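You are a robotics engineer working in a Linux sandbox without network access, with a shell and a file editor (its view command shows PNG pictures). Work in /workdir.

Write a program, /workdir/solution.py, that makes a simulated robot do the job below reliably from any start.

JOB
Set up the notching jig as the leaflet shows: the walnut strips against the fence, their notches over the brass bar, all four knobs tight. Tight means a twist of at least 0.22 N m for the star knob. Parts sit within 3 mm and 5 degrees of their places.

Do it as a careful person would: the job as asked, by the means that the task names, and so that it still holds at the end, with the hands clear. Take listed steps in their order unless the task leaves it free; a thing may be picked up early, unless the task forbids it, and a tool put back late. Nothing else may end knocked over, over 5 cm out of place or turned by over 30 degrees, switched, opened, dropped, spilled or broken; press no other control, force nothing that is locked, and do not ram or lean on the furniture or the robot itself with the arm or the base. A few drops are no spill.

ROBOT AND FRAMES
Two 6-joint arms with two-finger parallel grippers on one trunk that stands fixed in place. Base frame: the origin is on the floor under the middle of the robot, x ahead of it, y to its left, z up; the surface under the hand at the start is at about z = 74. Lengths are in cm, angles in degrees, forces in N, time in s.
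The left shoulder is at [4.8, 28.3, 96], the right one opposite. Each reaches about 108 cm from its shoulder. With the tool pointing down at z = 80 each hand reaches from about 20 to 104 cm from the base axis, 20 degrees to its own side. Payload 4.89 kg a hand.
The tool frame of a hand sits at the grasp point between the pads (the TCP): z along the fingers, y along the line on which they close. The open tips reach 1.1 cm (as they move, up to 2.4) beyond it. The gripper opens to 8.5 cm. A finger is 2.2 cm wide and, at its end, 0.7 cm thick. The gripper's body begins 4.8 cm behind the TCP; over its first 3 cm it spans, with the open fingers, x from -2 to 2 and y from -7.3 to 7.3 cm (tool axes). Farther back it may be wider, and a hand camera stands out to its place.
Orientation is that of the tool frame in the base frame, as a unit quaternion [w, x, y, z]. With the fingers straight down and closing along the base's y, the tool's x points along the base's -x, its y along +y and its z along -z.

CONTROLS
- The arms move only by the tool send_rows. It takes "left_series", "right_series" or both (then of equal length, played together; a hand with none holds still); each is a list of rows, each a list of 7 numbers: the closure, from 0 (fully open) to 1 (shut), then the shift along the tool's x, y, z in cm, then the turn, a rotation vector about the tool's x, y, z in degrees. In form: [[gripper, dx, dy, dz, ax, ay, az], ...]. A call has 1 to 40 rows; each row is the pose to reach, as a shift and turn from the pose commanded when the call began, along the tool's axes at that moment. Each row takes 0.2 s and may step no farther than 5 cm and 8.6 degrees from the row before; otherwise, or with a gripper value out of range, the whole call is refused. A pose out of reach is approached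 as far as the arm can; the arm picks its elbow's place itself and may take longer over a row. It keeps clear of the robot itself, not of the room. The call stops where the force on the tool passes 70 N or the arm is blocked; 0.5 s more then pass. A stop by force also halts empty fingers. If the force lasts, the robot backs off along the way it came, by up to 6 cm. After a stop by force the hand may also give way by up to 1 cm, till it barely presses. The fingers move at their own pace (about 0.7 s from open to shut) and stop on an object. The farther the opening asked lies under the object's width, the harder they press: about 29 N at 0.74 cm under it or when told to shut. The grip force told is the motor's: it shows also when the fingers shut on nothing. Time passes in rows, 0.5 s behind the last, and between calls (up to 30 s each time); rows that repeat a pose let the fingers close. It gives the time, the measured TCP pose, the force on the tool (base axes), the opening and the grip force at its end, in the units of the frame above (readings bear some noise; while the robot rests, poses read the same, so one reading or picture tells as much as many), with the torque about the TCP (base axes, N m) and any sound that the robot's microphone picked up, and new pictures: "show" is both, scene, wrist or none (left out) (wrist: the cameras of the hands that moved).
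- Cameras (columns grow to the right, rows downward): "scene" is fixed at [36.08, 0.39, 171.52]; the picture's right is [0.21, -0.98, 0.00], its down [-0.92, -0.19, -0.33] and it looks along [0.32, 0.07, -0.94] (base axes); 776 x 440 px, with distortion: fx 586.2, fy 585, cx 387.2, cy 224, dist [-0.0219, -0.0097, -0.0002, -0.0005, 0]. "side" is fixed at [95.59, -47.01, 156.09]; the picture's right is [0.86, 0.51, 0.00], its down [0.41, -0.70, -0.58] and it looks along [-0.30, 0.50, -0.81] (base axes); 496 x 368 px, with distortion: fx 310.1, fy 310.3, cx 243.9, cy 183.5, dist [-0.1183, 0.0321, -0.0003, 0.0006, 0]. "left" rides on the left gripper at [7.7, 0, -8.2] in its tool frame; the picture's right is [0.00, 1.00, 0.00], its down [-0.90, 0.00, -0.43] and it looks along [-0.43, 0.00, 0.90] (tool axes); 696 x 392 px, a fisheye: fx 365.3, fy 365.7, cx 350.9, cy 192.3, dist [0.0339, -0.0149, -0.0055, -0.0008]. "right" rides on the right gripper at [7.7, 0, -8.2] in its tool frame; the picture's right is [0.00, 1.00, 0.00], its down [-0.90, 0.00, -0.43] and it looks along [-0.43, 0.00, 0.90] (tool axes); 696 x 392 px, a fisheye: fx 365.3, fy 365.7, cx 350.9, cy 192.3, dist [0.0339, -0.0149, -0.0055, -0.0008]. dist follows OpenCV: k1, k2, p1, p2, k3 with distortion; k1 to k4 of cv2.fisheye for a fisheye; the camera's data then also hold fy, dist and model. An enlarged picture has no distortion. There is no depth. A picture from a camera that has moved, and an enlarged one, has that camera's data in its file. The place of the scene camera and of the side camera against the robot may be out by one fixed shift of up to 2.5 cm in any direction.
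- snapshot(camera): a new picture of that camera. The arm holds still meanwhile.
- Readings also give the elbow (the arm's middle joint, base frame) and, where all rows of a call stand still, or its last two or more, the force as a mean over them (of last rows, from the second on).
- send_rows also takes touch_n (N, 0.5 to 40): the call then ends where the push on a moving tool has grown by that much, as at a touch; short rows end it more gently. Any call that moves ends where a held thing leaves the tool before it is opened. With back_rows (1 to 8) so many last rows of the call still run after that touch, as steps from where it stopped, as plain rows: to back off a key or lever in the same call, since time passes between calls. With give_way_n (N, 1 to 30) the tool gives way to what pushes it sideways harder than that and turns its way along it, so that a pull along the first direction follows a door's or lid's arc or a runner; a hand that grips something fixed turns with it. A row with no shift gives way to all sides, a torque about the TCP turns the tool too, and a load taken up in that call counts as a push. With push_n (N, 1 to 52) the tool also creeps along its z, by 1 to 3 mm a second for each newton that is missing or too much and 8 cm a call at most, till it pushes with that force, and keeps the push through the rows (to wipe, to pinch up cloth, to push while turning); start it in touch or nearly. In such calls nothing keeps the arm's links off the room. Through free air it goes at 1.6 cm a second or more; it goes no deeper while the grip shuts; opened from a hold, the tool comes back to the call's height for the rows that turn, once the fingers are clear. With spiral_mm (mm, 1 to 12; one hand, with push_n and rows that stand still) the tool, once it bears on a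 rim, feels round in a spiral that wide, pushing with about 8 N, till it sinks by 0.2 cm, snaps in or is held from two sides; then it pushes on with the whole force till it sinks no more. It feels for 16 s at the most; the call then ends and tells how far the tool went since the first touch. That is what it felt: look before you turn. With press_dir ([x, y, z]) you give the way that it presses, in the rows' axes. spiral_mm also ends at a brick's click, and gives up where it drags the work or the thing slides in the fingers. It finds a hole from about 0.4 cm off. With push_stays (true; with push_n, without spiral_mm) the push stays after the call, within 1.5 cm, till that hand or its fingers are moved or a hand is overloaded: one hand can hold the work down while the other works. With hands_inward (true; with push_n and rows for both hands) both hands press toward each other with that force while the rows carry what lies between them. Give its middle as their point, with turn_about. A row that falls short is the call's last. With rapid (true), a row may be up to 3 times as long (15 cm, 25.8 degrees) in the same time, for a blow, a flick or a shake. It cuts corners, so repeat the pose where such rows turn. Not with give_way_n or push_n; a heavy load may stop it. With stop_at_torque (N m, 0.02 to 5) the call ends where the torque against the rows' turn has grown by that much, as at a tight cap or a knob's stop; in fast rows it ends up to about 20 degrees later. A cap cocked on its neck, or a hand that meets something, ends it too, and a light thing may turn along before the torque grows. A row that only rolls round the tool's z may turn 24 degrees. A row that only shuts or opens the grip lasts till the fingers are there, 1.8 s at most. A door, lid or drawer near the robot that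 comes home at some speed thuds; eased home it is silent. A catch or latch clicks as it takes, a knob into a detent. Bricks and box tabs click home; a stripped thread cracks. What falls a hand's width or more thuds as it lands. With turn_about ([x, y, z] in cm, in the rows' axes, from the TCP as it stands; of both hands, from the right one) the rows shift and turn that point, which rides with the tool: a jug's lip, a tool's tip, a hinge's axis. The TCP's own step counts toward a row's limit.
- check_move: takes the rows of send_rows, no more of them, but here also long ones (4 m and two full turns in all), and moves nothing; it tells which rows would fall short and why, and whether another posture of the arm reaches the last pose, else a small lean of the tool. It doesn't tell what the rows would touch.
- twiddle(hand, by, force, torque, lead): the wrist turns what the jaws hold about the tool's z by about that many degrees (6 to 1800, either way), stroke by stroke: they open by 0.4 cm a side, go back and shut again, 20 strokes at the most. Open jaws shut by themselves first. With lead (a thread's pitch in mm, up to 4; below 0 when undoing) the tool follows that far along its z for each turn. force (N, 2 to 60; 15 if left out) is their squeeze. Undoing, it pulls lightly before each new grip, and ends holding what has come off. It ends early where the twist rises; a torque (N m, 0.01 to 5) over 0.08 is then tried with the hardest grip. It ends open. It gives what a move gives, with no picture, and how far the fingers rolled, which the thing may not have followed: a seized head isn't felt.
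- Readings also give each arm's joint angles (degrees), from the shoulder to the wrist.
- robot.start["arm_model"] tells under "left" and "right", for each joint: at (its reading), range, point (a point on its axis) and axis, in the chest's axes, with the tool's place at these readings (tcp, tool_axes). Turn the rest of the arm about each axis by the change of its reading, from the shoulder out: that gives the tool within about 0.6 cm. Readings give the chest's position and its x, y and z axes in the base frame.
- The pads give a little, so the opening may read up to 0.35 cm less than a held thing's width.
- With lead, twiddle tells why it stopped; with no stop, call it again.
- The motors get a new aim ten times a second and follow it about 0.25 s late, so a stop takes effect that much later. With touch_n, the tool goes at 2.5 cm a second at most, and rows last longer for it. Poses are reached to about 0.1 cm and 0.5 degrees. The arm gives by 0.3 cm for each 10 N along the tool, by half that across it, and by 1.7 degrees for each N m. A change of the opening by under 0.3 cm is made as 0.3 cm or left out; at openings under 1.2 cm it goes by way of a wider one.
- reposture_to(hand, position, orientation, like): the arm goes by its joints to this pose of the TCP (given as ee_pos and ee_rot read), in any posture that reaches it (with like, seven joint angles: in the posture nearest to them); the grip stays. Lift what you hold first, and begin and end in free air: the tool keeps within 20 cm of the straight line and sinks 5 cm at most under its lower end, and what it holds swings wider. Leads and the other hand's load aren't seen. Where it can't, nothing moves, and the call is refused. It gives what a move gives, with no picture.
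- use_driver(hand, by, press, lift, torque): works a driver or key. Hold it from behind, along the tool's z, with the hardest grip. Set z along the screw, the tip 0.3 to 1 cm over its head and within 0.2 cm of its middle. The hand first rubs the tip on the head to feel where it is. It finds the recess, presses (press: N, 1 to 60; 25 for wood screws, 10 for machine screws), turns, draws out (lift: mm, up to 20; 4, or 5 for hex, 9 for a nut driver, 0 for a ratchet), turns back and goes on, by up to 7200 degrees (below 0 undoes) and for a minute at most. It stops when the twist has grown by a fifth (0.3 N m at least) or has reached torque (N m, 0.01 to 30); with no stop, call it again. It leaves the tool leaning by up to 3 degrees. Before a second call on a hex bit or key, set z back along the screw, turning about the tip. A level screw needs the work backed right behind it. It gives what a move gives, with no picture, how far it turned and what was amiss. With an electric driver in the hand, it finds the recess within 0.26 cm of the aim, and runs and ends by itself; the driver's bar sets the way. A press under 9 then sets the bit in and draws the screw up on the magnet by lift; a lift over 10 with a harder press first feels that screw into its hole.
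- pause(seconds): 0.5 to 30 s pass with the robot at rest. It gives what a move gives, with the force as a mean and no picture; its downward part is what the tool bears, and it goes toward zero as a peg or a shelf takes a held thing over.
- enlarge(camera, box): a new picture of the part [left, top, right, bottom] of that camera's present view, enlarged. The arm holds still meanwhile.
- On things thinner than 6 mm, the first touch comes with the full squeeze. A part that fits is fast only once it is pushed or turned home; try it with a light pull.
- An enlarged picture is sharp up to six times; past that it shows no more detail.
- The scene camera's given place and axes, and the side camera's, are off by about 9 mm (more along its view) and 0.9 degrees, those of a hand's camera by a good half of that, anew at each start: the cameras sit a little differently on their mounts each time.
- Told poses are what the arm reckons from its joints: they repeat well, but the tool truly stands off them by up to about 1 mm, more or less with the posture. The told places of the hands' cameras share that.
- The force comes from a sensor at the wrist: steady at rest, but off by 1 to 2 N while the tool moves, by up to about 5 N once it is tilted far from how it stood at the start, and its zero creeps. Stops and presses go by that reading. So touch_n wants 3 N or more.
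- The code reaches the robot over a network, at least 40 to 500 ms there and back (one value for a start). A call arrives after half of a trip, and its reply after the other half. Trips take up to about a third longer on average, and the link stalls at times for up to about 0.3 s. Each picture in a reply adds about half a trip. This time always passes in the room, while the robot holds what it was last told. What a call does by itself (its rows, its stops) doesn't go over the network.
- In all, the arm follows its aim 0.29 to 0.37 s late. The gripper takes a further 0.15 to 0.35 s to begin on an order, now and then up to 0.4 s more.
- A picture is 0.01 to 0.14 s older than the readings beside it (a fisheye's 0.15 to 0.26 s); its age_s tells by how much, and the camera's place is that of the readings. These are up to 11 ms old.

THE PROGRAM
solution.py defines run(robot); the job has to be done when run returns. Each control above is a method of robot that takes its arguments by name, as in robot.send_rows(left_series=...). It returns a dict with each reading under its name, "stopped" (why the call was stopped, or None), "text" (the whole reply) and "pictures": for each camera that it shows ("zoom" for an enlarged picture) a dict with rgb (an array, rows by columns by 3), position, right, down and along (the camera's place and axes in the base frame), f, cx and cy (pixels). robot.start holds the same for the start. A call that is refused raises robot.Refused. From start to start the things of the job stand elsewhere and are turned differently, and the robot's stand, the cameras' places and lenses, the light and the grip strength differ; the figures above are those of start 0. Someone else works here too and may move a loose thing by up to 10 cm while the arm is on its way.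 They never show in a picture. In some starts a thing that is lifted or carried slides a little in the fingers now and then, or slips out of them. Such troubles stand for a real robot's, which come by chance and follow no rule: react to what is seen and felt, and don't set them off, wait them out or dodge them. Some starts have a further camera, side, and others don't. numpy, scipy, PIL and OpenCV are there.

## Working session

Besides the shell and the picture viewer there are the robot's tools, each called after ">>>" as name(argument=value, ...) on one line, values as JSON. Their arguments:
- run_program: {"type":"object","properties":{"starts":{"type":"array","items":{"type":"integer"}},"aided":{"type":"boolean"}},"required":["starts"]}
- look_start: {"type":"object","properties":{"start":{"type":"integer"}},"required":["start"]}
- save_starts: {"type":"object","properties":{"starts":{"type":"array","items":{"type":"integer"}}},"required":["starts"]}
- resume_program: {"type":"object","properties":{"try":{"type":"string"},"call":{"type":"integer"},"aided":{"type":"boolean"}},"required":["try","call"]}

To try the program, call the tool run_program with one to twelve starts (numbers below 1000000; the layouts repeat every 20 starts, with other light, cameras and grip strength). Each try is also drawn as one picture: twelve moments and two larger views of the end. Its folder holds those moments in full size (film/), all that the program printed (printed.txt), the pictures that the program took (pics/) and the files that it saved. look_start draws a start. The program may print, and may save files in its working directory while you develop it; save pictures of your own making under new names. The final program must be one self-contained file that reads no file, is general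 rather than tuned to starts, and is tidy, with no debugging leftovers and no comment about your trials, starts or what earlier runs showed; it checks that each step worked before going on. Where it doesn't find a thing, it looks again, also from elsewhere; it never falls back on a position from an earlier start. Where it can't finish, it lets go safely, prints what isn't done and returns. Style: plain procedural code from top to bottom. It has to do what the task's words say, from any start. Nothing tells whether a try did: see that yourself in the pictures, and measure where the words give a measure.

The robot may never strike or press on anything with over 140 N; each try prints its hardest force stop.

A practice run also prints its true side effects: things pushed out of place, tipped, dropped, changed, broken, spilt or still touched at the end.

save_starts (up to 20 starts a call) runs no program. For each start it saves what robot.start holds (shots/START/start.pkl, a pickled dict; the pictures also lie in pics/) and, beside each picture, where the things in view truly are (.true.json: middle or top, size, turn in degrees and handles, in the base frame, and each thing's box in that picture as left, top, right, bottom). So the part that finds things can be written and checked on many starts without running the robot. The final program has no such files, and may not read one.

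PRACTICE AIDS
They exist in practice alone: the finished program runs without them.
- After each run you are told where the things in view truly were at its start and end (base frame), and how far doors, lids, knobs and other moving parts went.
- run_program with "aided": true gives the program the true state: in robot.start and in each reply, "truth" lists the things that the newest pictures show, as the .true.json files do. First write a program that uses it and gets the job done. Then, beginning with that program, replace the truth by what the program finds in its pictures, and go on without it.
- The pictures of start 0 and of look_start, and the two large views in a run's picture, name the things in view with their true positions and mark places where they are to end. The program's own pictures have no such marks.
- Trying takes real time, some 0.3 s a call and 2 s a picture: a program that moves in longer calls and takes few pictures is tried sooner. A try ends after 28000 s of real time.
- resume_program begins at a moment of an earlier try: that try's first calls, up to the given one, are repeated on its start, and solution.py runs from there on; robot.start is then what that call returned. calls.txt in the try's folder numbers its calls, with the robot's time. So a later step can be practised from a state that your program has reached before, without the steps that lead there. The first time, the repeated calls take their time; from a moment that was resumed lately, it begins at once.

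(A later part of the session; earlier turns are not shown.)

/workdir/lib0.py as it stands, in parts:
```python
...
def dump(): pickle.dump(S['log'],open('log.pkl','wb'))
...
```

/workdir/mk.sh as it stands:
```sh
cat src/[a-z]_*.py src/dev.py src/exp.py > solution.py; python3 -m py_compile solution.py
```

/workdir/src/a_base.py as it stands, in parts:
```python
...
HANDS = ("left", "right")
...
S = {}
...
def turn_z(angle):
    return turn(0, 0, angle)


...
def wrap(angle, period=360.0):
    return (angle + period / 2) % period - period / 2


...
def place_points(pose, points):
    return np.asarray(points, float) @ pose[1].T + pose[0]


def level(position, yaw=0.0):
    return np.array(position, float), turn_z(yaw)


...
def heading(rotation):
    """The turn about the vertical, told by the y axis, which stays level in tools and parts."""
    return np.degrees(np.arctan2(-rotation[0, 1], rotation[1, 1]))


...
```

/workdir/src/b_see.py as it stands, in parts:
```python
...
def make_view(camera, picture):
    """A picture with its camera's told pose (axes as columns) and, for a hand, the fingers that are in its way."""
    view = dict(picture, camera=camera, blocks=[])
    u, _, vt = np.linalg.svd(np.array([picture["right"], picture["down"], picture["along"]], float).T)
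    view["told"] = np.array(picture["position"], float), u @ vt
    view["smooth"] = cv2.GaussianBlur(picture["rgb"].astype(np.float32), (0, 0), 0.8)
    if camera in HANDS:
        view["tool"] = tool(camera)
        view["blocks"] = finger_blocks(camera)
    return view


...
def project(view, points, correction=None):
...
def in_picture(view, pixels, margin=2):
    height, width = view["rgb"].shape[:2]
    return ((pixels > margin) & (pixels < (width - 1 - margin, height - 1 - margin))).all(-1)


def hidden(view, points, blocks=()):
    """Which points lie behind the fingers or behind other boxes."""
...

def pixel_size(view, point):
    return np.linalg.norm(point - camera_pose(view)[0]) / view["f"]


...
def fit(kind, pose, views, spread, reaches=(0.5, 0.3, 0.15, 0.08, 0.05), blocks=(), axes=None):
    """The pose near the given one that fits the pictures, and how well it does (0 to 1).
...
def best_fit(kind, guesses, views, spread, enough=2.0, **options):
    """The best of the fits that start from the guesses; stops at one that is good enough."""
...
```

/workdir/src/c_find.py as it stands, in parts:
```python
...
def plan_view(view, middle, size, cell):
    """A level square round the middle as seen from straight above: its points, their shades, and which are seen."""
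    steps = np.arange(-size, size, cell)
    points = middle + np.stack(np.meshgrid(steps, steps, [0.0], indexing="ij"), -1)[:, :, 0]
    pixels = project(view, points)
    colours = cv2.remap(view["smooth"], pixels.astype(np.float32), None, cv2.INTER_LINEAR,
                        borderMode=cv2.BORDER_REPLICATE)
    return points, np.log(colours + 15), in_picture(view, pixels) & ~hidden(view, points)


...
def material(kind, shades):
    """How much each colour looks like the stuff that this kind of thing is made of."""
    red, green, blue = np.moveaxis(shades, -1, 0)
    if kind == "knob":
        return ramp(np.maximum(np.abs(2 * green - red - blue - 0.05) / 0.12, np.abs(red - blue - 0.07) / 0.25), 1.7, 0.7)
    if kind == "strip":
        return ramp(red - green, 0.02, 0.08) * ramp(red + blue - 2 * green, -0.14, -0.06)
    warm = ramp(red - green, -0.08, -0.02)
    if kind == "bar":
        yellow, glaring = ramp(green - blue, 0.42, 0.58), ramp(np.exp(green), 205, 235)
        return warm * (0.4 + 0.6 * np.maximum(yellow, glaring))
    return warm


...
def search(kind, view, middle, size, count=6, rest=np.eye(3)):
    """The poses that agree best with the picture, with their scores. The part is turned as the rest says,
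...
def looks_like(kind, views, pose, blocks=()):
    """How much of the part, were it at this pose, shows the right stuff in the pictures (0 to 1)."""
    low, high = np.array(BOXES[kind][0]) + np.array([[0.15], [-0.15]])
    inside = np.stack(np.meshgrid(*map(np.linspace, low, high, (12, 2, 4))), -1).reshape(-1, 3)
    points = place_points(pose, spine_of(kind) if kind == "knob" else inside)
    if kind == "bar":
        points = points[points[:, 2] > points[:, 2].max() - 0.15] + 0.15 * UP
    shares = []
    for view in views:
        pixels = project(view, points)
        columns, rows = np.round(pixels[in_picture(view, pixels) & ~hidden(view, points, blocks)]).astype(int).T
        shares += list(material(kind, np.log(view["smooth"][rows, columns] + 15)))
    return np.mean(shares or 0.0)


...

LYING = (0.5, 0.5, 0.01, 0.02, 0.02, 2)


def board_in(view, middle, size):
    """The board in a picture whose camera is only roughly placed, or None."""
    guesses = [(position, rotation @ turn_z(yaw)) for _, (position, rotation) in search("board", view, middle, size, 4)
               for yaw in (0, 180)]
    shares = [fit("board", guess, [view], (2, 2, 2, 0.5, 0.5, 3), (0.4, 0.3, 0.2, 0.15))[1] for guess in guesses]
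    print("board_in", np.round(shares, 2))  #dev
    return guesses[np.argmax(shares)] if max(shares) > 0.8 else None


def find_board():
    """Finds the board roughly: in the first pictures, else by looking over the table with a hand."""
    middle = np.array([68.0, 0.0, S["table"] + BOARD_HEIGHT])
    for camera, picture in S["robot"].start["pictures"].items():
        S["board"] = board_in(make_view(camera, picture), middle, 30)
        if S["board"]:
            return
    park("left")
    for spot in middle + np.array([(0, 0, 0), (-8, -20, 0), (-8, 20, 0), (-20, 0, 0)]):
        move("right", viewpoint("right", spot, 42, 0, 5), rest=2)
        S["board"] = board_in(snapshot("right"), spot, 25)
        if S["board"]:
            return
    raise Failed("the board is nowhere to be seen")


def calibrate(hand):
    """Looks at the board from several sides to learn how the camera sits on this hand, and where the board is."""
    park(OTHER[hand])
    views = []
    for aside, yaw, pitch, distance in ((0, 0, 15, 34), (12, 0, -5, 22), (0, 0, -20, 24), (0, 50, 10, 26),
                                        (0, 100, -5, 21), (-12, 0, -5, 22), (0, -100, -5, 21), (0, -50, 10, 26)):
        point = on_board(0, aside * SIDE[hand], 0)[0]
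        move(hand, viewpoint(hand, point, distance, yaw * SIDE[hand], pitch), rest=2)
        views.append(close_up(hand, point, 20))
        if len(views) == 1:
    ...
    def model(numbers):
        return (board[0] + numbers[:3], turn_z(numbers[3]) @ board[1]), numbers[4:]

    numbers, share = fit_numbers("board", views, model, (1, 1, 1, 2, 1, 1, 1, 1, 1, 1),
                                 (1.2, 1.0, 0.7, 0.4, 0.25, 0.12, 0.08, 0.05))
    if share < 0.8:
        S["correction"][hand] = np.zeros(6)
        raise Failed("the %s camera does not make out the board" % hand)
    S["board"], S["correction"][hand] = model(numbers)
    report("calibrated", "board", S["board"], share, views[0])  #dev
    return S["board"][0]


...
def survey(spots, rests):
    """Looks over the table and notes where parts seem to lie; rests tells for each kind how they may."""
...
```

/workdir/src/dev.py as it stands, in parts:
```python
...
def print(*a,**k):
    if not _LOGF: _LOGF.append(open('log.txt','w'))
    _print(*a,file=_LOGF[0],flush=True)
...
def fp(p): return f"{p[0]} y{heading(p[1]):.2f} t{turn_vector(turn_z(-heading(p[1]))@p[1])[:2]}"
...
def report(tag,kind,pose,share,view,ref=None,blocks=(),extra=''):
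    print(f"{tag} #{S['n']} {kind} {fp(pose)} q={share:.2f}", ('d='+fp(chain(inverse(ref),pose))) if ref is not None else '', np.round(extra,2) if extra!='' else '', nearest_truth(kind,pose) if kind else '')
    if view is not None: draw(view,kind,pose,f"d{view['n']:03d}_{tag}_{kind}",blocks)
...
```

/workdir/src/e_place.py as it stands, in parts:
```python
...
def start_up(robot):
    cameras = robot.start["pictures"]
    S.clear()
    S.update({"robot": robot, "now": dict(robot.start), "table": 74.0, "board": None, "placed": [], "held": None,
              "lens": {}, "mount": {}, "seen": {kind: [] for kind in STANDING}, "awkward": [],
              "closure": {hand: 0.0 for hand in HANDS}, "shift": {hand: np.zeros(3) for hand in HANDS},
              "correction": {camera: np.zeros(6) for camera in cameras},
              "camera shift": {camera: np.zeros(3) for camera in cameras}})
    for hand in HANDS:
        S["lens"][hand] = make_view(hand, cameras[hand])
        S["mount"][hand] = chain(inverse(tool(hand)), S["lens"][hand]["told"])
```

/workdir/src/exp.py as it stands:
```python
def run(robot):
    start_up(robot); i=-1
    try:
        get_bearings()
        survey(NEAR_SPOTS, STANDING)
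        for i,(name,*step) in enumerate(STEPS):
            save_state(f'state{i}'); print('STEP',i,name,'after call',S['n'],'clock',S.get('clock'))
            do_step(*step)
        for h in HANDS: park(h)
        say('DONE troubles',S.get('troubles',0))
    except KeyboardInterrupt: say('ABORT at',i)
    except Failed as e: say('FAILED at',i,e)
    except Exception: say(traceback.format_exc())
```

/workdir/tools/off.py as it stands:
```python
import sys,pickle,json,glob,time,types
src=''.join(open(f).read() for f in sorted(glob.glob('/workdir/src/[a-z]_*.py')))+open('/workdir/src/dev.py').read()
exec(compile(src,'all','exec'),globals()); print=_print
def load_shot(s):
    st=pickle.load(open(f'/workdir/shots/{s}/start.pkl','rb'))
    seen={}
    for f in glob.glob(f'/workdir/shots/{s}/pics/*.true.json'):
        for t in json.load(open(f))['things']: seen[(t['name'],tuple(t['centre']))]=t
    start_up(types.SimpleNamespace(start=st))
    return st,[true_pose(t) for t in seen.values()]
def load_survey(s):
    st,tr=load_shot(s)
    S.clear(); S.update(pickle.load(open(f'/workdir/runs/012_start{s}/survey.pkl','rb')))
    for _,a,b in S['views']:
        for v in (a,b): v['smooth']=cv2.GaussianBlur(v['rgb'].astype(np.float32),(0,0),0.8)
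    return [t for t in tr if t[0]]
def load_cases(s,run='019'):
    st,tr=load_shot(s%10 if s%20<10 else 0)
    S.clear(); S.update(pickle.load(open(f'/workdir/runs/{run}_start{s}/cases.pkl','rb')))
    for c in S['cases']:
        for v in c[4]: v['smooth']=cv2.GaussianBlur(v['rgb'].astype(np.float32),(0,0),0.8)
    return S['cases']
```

View /tmp/m.png

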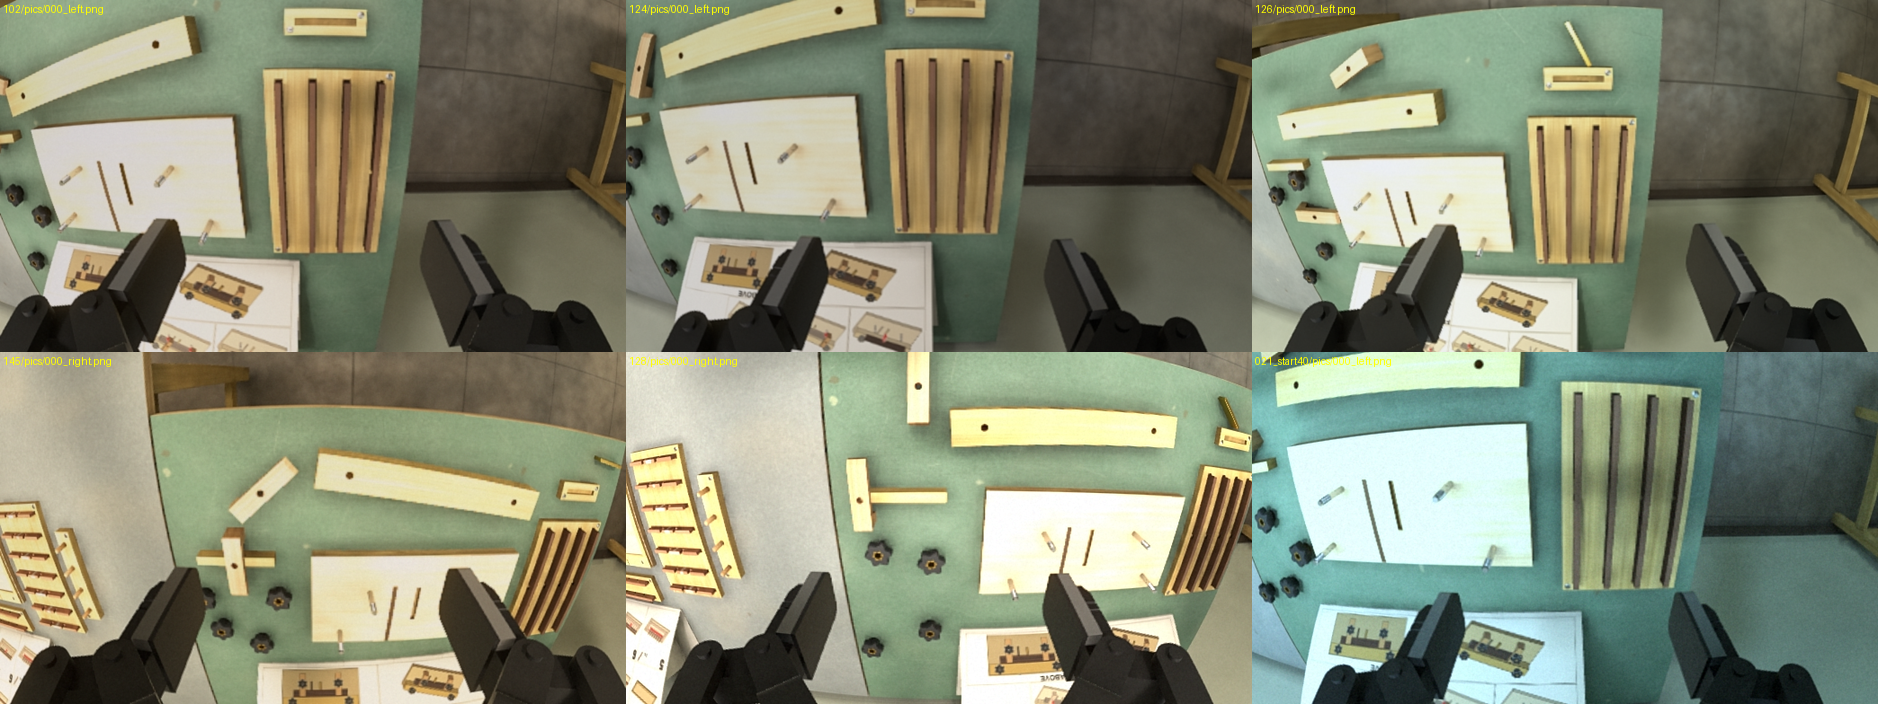

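```bash
cd /workdir; python3 - <<'F'
import re
p='src/a_base.py'; s=open(p).read()
s=s.replace('''    view["smooth"] = cv2.GaussianBlur(picture["rgb"].astype(np.float32), (0, 0), 0.8)
''','''    view["smooth"] = cv2.GaussianBlur(np.float32(picture["rgb"] * S["gain"][camera]), (0, 0), 0.8)
''') if 'view["smooth"]' in s else s
open(p,'w').write(s)
p='src/b_see.py'; s=open(p).read()
s=s.replace('''    view["smooth"] = cv2.GaussianBlur(picture["rgb"].astype(np.float32), (0, 0), 0.8)
''','''    view["smooth"] = cv2.GaussianBlur(np.float32(picture["rgb"] * S["gain"][camera]), (0, 0), 0.8)
''')
s=s.replace('''def pixel_size(view, point):''','''def colours_at(view, points, blocks=()):
    """The colours of those points that the view shows."""
    pixels = project(view, points)
    columns, rows = np.round(pixels[in_picture(view, pixels) & ~hidden(view, points, blocks)]).astype(int).T
    return view["smooth"][rows, columns]


def pixel_size(view, point):''')
open(p,'w').write(s)
p='src/c_find.py'; s=open(p).read()
s=s.replace('''    shares = []
    for view in views:
        pixels = project(view, points)
        columns, rows = np.round(pixels[in_picture(view, pixels) & ~hidden(view, points, blocks)]).astype(int).T
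        shares += list(material(kind, np.log(view["smooth"][rows, columns] + 15)))
    return np.mean(shares or 0.0)
''','''    colours = np.vstack([colours_at(view, points, blocks) for view in views])
    return material(kind, np.log(colours + 15)).mean() if len(colours) else 0.0
''')
s=s.replace('''    red, green, blue = np.moveaxis(shades, -1, 0)
    if kind == "knob":''','''    red, green, blue = np.moveaxis(shades, -1, 0)
    if kind == "board":
        return np.ones_like(red)
    if kind == "knob":''')
s=s.replace('''LYING = (0.5, 0.5, 0.01, 0.02, 0.02, 2)
''','''LYING = (0.5, 0.5, 0.01, 0.02, 0.02, 2)
BOARD_COLOUR = np.array([1.14, 1.0, 0.745])
''')
s=s.replace('''def calibrate(hand):
    """Looks at the board from several sides to learn how the camera sits on this hand, and where the board is."""''','''def balance_colours(hand, views):
    """Takes the colour cast out of the hand's camera, going by the board in the view where it glares least."""
    points = place_points(S["board"], [(x, y, 0) for x in range(-7, 8) for y in range(-14, 15)])
    colour = min((np.median(colours_at(view, points), axis=0) for view in views), key=sum)
    S["gain"][hand] = S["gain"][hand] * BOARD_COLOUR * colour[1] / colour


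def calibrate(hand):
    """Looks at the board from several sides to learn how the camera sits on this hand, and where the board is."""''')
s=s.replace('''    S["board"], S["correction"][hand] = model(numbers)
    report("calibrated", "board", S["board"], share, views[0])  #dev''','''    S["board"], S["correction"][hand] = model(numbers)
    balance_colours(hand, views)
    report("calibrated", "board", S["board"], share, views[0], extra=S["gain"][hand])  #dev''')
open(p,'w').write(s)
p='src/e_place.py'; s=open(p).read()
s=s.replace('''              "correction": {camera: np.zeros(6) for camera in cameras},
''','''              "correction": {camera: np.zeros(6) for camera in cameras},
              "gain": {camera: np.ones(3) for camera in cameras},
''')
open(p,'w').write(s)
F
cat > /tmp/wb2.py <<'F'
exec(open('/workdir/tools/off.py').read())
from PIL import Image
import os
G={}
for d in sorted(glob.glob('runs/012_*')+glob.glob('runs/02[01]_*')+glob.glob('runs/019_*')):
    f=[x for x in (d+'/state0.pkl',d+'/cases.pkl',d+'/survey.pkl') if os.path.exists(x)]
    if not f: continue
    S.clear(); S.update(pickle.load(open(f[0],'rb'))); S['gain']={h:np.ones(3) for h in HANDS}
    zs=sorted(glob.glob(d+'/pics/*_zoom.png'))[:16]
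    out=''
    for hand,files in (('right',zs[:8]),('left',zs[8:])):
        vs=[]
        for z in files:
            pic=json.load(open(z[:-3]+'json')); pic['rgb']=np.array(Image.open(z).convert('RGB'))
            view=make_view(hand,pic); view['blocks']=[]; vs.append(view)
        balance_colours(hand,vs)
        out+=f" {hand[0]}{S['gain'][hand]}"
        if d[5:8] in('020','021'):
            b=S['board']; c=S['correction'][hand]; sh=S['camera shift'][hand]; S['correction'][hand]=np.zeros(6); S['camera shift'][hand]=np.zeros(3)
            import io
            L=[]; print=lambda *a:L.append(a)
            g=board_in(vs[0],b[0]+(1,-1,0.5),14); print=_print
            out+=f" {np.sort(L[0][1])[::-1][:3]}"
    G[d[5:]]=dict(S['gain'])
    print(d[5:],out)
pickle.dump(G,open('/tmp/gains.pkl','wb'))
F
python3 /tmp/wb2.py 2>&1 | grep -v Warn
```

```text
012_start0  r[0.96 1.   1.05] l[1.04 1.   0.85]
012_start1  r[1.02 1.   0.96] l[1.12 1.   0.78]
012_start2  r[0.97 1.   1.06] l[1.12 1.   0.86]
012_start3  r[1.03 1.   1.02] l[1.16 1.   0.89]
012_start4  r[0.96 1.   1.04] l[1.02 1.   0.84]
012_start5  r[0.97 1.   1.04] l[1.05 1.   0.86]
012_start6  r[0.98 1.   1.02] l[1.08 1.   0.87]
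012_start7  r[1.01 1.   1.01] l[1.13 1.   0.82]
012_start8  r[1.01 1.   0.96] l[1.09 1.   0.8 ]
012_start9  r[1.   1.   1.06] l[1.07 1.   0.88]
019_start21  r[1.03 1.   0.99] l[0.98 1.   1.02]
019_start24  r[1.   1.   1.04] l[1.   1.   1.01]
019_start26  r[0.95 1.   1.07] l[0.96 1.   1.06]
019_start27  r[0.99 1.   1.01] l[0.96 1.   1.02]
019_start29  r[1.02 1.   1.02] l[1.01 1.   1.  ]
020_start4  r[0.96 1.   1.02] [0.98 0.73 0.66] l[0.95 1.   1.02] [0.98 0.74 0.65]
020_start40  r[1.   1.   1.01] [0.61 0.56 0.5 ] l[1.31 1.   0.86] [0.69 0.52 0.51]
020_start41  r[0.97 1.   1.08] [1.   0.74 0.65] l[0.99 1.   1.03] [0.97 0.71 0.65]
020_start42  r[1.01 1.   1.01] [0.62 0.57 0.56] l[1.02 1.   0.99] [0.63 0.57 0.55]
020_start43  r[1.   1.   1.01] [0.98 0.72 0.56] l[1.06 1.   0.98] [0.97 0.74 0.66]
020_start45  r[0.96 1.   1.05] [0.97 0.72 0.58] l[1.   1.   1.01] [0.97 0.54 0.52]
020_start48  r[1.04 1.   1.  ] [0.97 0.72 0.63] l[1.03 1.   1.02] [0.97 0.71 0.62]
020_start6  r[1.01 1.   0.99] [1.   0.74 0.67] l[0.98 1.   1.03] [0.97 0.7  0.66]
020_start64  r[0.99 1.   0.98] [1.   0.75 0.68] l[1.01 1.   0.98] [0.97 0.73 0.63]
020_start66  r[1.01 1.   0.97] [0.98 0.72 0.69] l[1.02 1.   0.99] [0.97 0.71 0.65]
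020_start7  r[1.05 1.   0.97] [0.95 0.7  0.65] l[1.01 1.   1.01] [0.97 0.71 0.56]
020_start9  r[1.06 1.   1.  ] [1.   0.76 0.69] l[1.   1.   1.05] [0.97 0.72 0.65]
021_start4  r[0.96 1.   1.02] [0.97 0.72 0.66] l[0.96 1.   1.02] [0.98 0.72 0.65]
021_start40  r[1.02 1.   1.  ] [0.53 0.53 0.48] l[1.31 1.   0.84] [0.7  0.56 0.54]
```

```bash
cd /workdir; cat > /tmp/b2.py <<'F'
exec(open('/workdir/tools/off.py').read())
from PIL import Image
for d in ('runs/020_start40','runs/020_start42','runs/020_start7'):
    S.clear(); S.update(pickle.load(open(d+'/state0.pkl','rb'))); S['gain']={h:np.ones(3) for h in HANDS}
    z=sorted(glob.glob(d+'/pics/*_zoom.png'))[0]; hand='right'
    pic=json.load(open(z[:-3]+'json')); pic['rgb']=np.array(Image.open(z).convert('RGB'))
    view=make_view(hand,pic); view['blocks']=[]
    b=S['board']; print(d,fp(b),S['correction'][hand],S['camera shift'][hand]); S['correction'][hand]=np.zeros(6); S['camera shift'][hand]=np.zeros(3)
    t,q=fit("board", b, [view], (2, 2, 2, 0.5, 0.5, 3), (1.2,1,0.7,0.4, 0.3, 0.2, 0.15)); print(' apparent',fp(t),q)
    for sc,p in search('board',view,b[0],14,4):
        for reaches in ((0.4, 0.3, 0.2, 0.15),(0.9,0.7,0.5,0.3,0.2,0.15)):
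            print('  ',round(sc,2),fp(p),[round(fit("board", (p[0],p[1]@turn_z(y)), [view], (2, 2, 2, 0.5, 0.5, 3), reaches)[1],2) for y in (0,180)])
F
python3 /tmp/b2.py
```

```text
runs/020_start40 [69.51 -0.62 76.09] y-179.93 t[0. 0.] [-0.06 -0.38 -1.12 -0.13  0.39  0.08] [-0.14 -0.06  0.08]
 apparent [70.13 -0.93 74.9 ] y179.93 t[ 0.26 -0.13] 0.6511627906976745
   0.53 [69.91  2.48 76.09] y3.03 t[0. 0.] [np.float64(0.55), np.float64(0.33)]
   0.53 [69.91  2.48 76.09] y3.03 t[0. 0.] [np.float64(0.97), np.float64(0.72)]
   0.44 [70.21 -0.82 76.09] y-179.85 t[0. 0.] [np.float64(0.55), np.float64(0.52)]
   0.44 [70.21 -0.82 76.09] y-179.85 t[0. 0.] [np.float64(0.65), np.float64(0.56)]
   0.4 [62.11 11.48 76.09] y-92.05 t[0. 0.] [np.float64(0.42), np.float64(0.41)]
   0.4 [62.11 11.48 76.09] y-92.05 t[0. 0.] [np.float64(0.48), np.float64(0.31)]
   0.37 [70.51  6.08 76.09] y-0.00 t[0. 0.] [np.float64(0.48), np.float64(0.5)]
   0.37 [70.51  6.08 76.09] y-0.00 t[0. 0.] [np.float64(0.49), np.float64(0.51)]
runs/020_start42 [ 65.52 -12.24  75.93] y-0.02 t[0. 0.] [ 0.26  0.29 -0.53 -0.49 -0.01  0.22] [0.05 0.15 0.05]
 apparent [ 64.98 -12.65  75.25] y0.11 t[0.02 0.28] 0.9593023255813954
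   0.64 [ 65.02 -12.74  75.93] y1.51 t[0. 0.] [np.float64(0.96), np.float64(0.73)]
   0.64 [ 65.02 -12.74  75.93] y1.51 t[0. 0.] [np.float64(0.96), np.float64(0.73)]
   0.49 [ 65.32 -16.34  75.93] y-179.85 t[0. 0.] [np.float64(0.56), np.float64(0.53)]
   0.49 [ 65.32 -16.34  75.93] y-179.85 t[0. 0.] [np.float64(0.66), np.float64(0.58)]
   0.47 [ 72.52 -19.64  75.93] y90.83 t[0. 0.] [np.float64(0.41), np.float64(0.31)]
   0.47 [ 72.52 -19.64  75.93] y90.83 t[0. 0.] [np.float64(0.41), np.float64(0.31)]
   0.4 [65.32 -9.14 75.93] y-0.00 t[0. 0.] [np.float64(0.51), np.float64(0.45)]
   0.4 [65.32 -9.14 75.93] y-0.00 t[0. 0.] [np.float64(0.45), np.float64(0.47)]
runs/020_start7 [65.53 -2.16 76.06] y-0.05 t[0. 0.] [ 0.01  0.23 -0.    0.02  0.07  0.11] [ 0.07 -0.11  0.12]
 apparent [65.24 -2.1  75.87] y0.08 t[-0.07 -0.1 ] 0.9534883720930233
   0.78 [65.33 -2.06 76.06] y-0.00 t[0. 0.] [np.float64(0.95), np.float64(0.7)]
   0.78 [65.33 -2.06 76.06] y-0.00 t[0. 0.] [np.float64(0.95), np.float64(0.7)]
   0.56 [65.33 -5.66 76.06] y-179.85 t[0. 0.] [np.float64(0.65), np.float64(0.58)]
   0.56 [65.33 -5.66 76.06] y-179.85 t[0. 0.] [np.float64(0.65), np.float64(0.59)]
   0.41 [65.33  1.54 76.06] y-0.00 t[0. 0.] [np.float64(0.54), np.float64(0.48)]
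   0.41 [65.33  1.54 76.06] y-0.00 t[0. 0.] [np.float64(0.55), np.float64(0.48)]
   0.4 [72.83 -9.56 76.06] y90.83 t[0. 0.] [np.float64(0.39), np.float64(0.42)]
   0.4 [72.83 -9.56 76.06] y90.83 t[0. 0.] [np.float64(0.38), np.float64(0.42)]
```

```bash
cd /workdir; python3 - <<'F'
p='src/c_find.py'; s=open(p).read()
old=s[s.index('    shares = [fit("board", guess, [view], (2, 2, 2, 0.5'):s.index('def find_board')]
new='''    (position, rotation), share = best_fit("board", guesses, [view], (2, 2, 2, 0.5, 0.5, 3), 0.93,
                                           reaches=(0.9, 0.7, 0.5, 0.3, 0.2, 0.15))
    print("board_in", np.round(share, 2))  #dev
    return level((*position[:2], middle[2]), heading(rotation)) if share > 0.8 else None


'''
s=s.replace(old,new); open(p,'w').write(s)
F
cat > /tmp/b3.py <<'F'
exec(open('/workdir/tools/off.py').read())
import os
for s in sorted(int(x) for x in os.listdir('shots')):
    st,tr=load_shot(s); t=[p for k,p in tr if k=='board'][0]; out=''
    for cam,pic in st['pictures'].items():
        L=[]; print=lambda *a:L.append(a)
        b=board_in(make_view(cam,pic),np.array([68,0,76.]),30); print=_print
        out+=f" {cam[:2]}{L[0][1]}"+(f"/{np.linalg.norm((b[0]-t[0])[:2]):.1f}/{wrap(heading(b[1])-heading(t[1])):.0f}" if b else '')
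    print(s,out)
F
python3 /tmp/b3.py; python3 /tmp/wb2.py 2>&1 | grep -E '^02'
```

```text
0  sc1.0/0.7/-1 ri0.99/0.8/-0 le0.99/0.4/-0 si1.0/1.5/-0
1  sc1.0/1.5/1 ri0.99/0.7/-0 le0.99/0.8/0 si0.98/0.5/-0
2  sc1.0/2.0/-1 ri0.99/0.9/-0 le0.99/0.6/-0 si0.85/28.6/-90
3  sc1.0/1.1/0 ri0.96/0.2/-0 le0.99/1.1/-0 si0.99/0.8/-0
4  sc1.0/1.7/-0 ri0.99/1.0/0 le1.0/0.4/-1 si0.97/2.2/0
5  sc1.0/1.5/-0 ri0.99/0.5/-0 le0.66 si0.99/1.0/-0
6  sc1.0/1.1/-1 ri0.98/0.8/1 le1.0/0.3/-0 si0.99/1.7/-0
7  sc1.0/2.1/-1 ri1.0/0.3/0 le0.98/0.4/-0 si0.98/1.6/-0
8  sc1.0/2.3/0 ri0.98/0.8/0 le0.74 si1.0/1.6/0
9  sc1.0/1.2/-0 ri0.99/0.7/-0 le0.98/0.1/0 si1.0/1.0/0
80  sc1.0/1.6/1 ri0.99/1.2/-0 le0.99/0.3/0 si0.99/0.4/-0
81  sc1.0/2.0/-0 ri0.99/0.7/0 le1.0/0.6/0 si0.97/1.7/-1
82  sc1.0/1.7/-0 ri0.99/1.2/0 le1.0/0.5/-0 si0.99/1.4/0
83  sc1.0/0.8/-1 ri1.0/0.5/-0 le0.69 si0.97/0.4/-0
84  sc1.0/0.5/0 ri1.0/0.5/-0 le0.99/0.1/0 si0.83/21.3/179
85  sc1.0/1.3/0 ri0.99/0.4/0 le0.63 si1.0/1.2/-0
86  sc1.0/0.9/0 ri0.99/0.3/1 le0.99/0.1/0 si0.61
87  sc1.0/2.6/-1 ri0.99/0.2/-0 le1.0/0.1/-0 si1.0/0.9/0
88  sc1.0/0.8/-0 ri0.98/1.3/0 le0.99/0.5/-0 si1.0/0.9/-0
89  sc1.0/0.6/-0 ri0.99/0.5/-0 le0.98/0.3/-0 si0.98/0.7/-0
100  sc1.0/2.0/-0 ri0.99/0.9/0 le1.0/0.7/0 si1.0/0.8/-0
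101  sc1.0/0.8/1 ri0.99/0.5/-0 le0.99/0.5/-0 si0.99/0.2/-0
102  sc1.0/0.6/-0 ri0.98/0.5/-0 le0.96/1.3/-0 si0.95/1.2/-0
103  sc1.0/0.7/-1 ri1.0/0.6/-1 le1.0/0.9/0 si0.96/1.5/-0
104  sc1.0/0.5/1 ri1.0/0.6/1 le0.99/0.5/-0 si1.0/0.9/0
105  sc1.0/4.5/1 ri1.0/0.2/0 le0.99/0.5/-0 si0.99/1.1/-0
106  sc1.0/2.7/1 ri0.99/0.4/-0 le1.0/0.6/-0 si0.99/1.0/0
107  sc1.0/1.0/-0 ri0.99/0.5/0 le0.99/0.2/0 si0.98/0.8/-0
108  sc1.0/0.5/0 ri0.99/0.3/-0 le0.97/0.9/0 si1.0/1.5/0
109  sc1.0/1.5/-1 ri0.99/0.2/-0 le1.0/1.2/-0 si0.98/0.7/-0
120  sc1.0/0.9/-1 ri0.99/0.7/-0 le0.99/0.6/-0 si1.0/2.2/-1
121  sc1.0/0.4/1 ri0.99/0.3/0 le1.0/0.5/-0 si0.8
122  sc1.0/1.1/1 ri0.99/0.8/-0 le1.0/0.2/-0 si0.99/0.4/0
123  sc1.0/0.5/-0 ri1.0/0.2/-0 le1.0/0.5/-0 si1.0/2.6/0
124  sc1.0/1.0/-1 ri0.99/0.3/-0 le1.0/0.4/-1 si0.99/1.0/0
125  sc1.0/1.5/-0 ri0.91/1.0/-0 le1.0/0.1/-0 si0.98/0.5/-0
126  sc1.0/1.5/0 ri0.87/1.0/-0 le1.0/0.7/1 si1.0/0.4/-0
127  sc1.0/1.0/-0 ri0.99/0.3/-0 le1.0/0.9/-0 si0.97/2.0/-0
128  sc1.0/2.0/-1 ri0.99/0.2/-0 le0.97/0.5/0 si0.99/1.3/-0
129  sc1.0/0.6/0 ri0.99/0.3/0 le0.99/0.6/0 si1.0/0.5/-0
140  sc1.0/1.2/-1 ri0.99/0.7/-0 le0.99/0.5/0 si1.0/1.3/-0
141  sc1.0/1.1/1 ri1.0/0.5/-0 le1.0/0.1/0 si1.0/1.3/-0
142  sc1.0/1.0/0 ri0.99/0.6/-0 le0.99/1.2/-0 si1.0/0.6/-0
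143  sc1.0/1.2/-0 ri1.0/1.0/-1 le0.74 si0.73
144  sc1.0/2.2/0 ri1.0/0.7/-0 le0.98/0.6/-0 si0.87/1.0/-0
145  sc1.0/2.9/-1 ri1.0/1.5/-0 le0.98/0.2/0 si0.99/1.6/0
146  sc1.0/1.7/-0 ri1.0/0.2/0 le0.98/0.6/0 si0.98/1.5/0
147  sc1.0/1.7/-0 ri1.0/0.3/0 le1.0/0.1/0 si0.99/0.3/-0
148  sc1.0/1.9/1 ri0.99/0.6/0 le0.81/2.0/-1 si1.0/2.6/1
149  sc1.0/1.0/-1 ri0.99/0.1/-1 le0.99/0.4/-0 si1.0/1.4/0
```

```bash
cd /workdir; sed -i 's/heading(rotation)) if share > 0.8 else None/heading(rotation)) if share > 0.88 else None/' src/c_find.py
sed -i 's/out+=f" {np.sort(L\[0\]\[1\])\[::-1\]\[:3\]}"/out+=f" {L[0][1]}"/' /tmp/wb2.py; python3 /tmp/wb2.py 2>&1 | grep -E '^02' | cut -c1-80; sh mk.sh
```

```text
020_start4  r[0.96 1.   1.02] 0.98 l[0.95 1.   1.02] 0.98
020_start40  r[1.   1.   1.01] 0.97 l[1.31 1.   0.86] 0.97
020_start41  r[0.97 1.   1.08] 1.0 l[0.99 1.   1.03] 0.97
020_start42  r[1.01 1.   1.01] 0.97 l[1.02 1.   0.99] 0.96
020_start43  r[1.   1.   1.01] 0.98 l[1.06 1.   0.98] 0.97
020_start45  r[0.96 1.   1.05] 0.97 l[1.   1.   1.01] 0.97
020_start48  r[1.04 1.   1.  ] 0.97 l[1.03 1.   1.02] 0.97
020_start6  r[1.01 1.   0.99] 1.0 l[0.98 1.   1.03] 0.97
020_start64  r[0.99 1.   0.98] 1.0 l[1.01 1.   0.98] 0.97
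020_start66  r[1.01 1.   0.97] 0.98 l[1.02 1.   0.99] 0.97
020_start7  r[1.05 1.   0.97] 0.95 l[1.01 1.   1.01] 0.97
020_start9  r[1.06 1.   1.  ] 1.0 l[1.   1.   1.05] 0.97
021_start4  r[0.96 1.   1.02] 0.97 l[0.96 1.   1.02] 0.98
021_start40  r[1.02 1.   1.  ] 0.97 l[1.31 1.   0.84] 0.96
```

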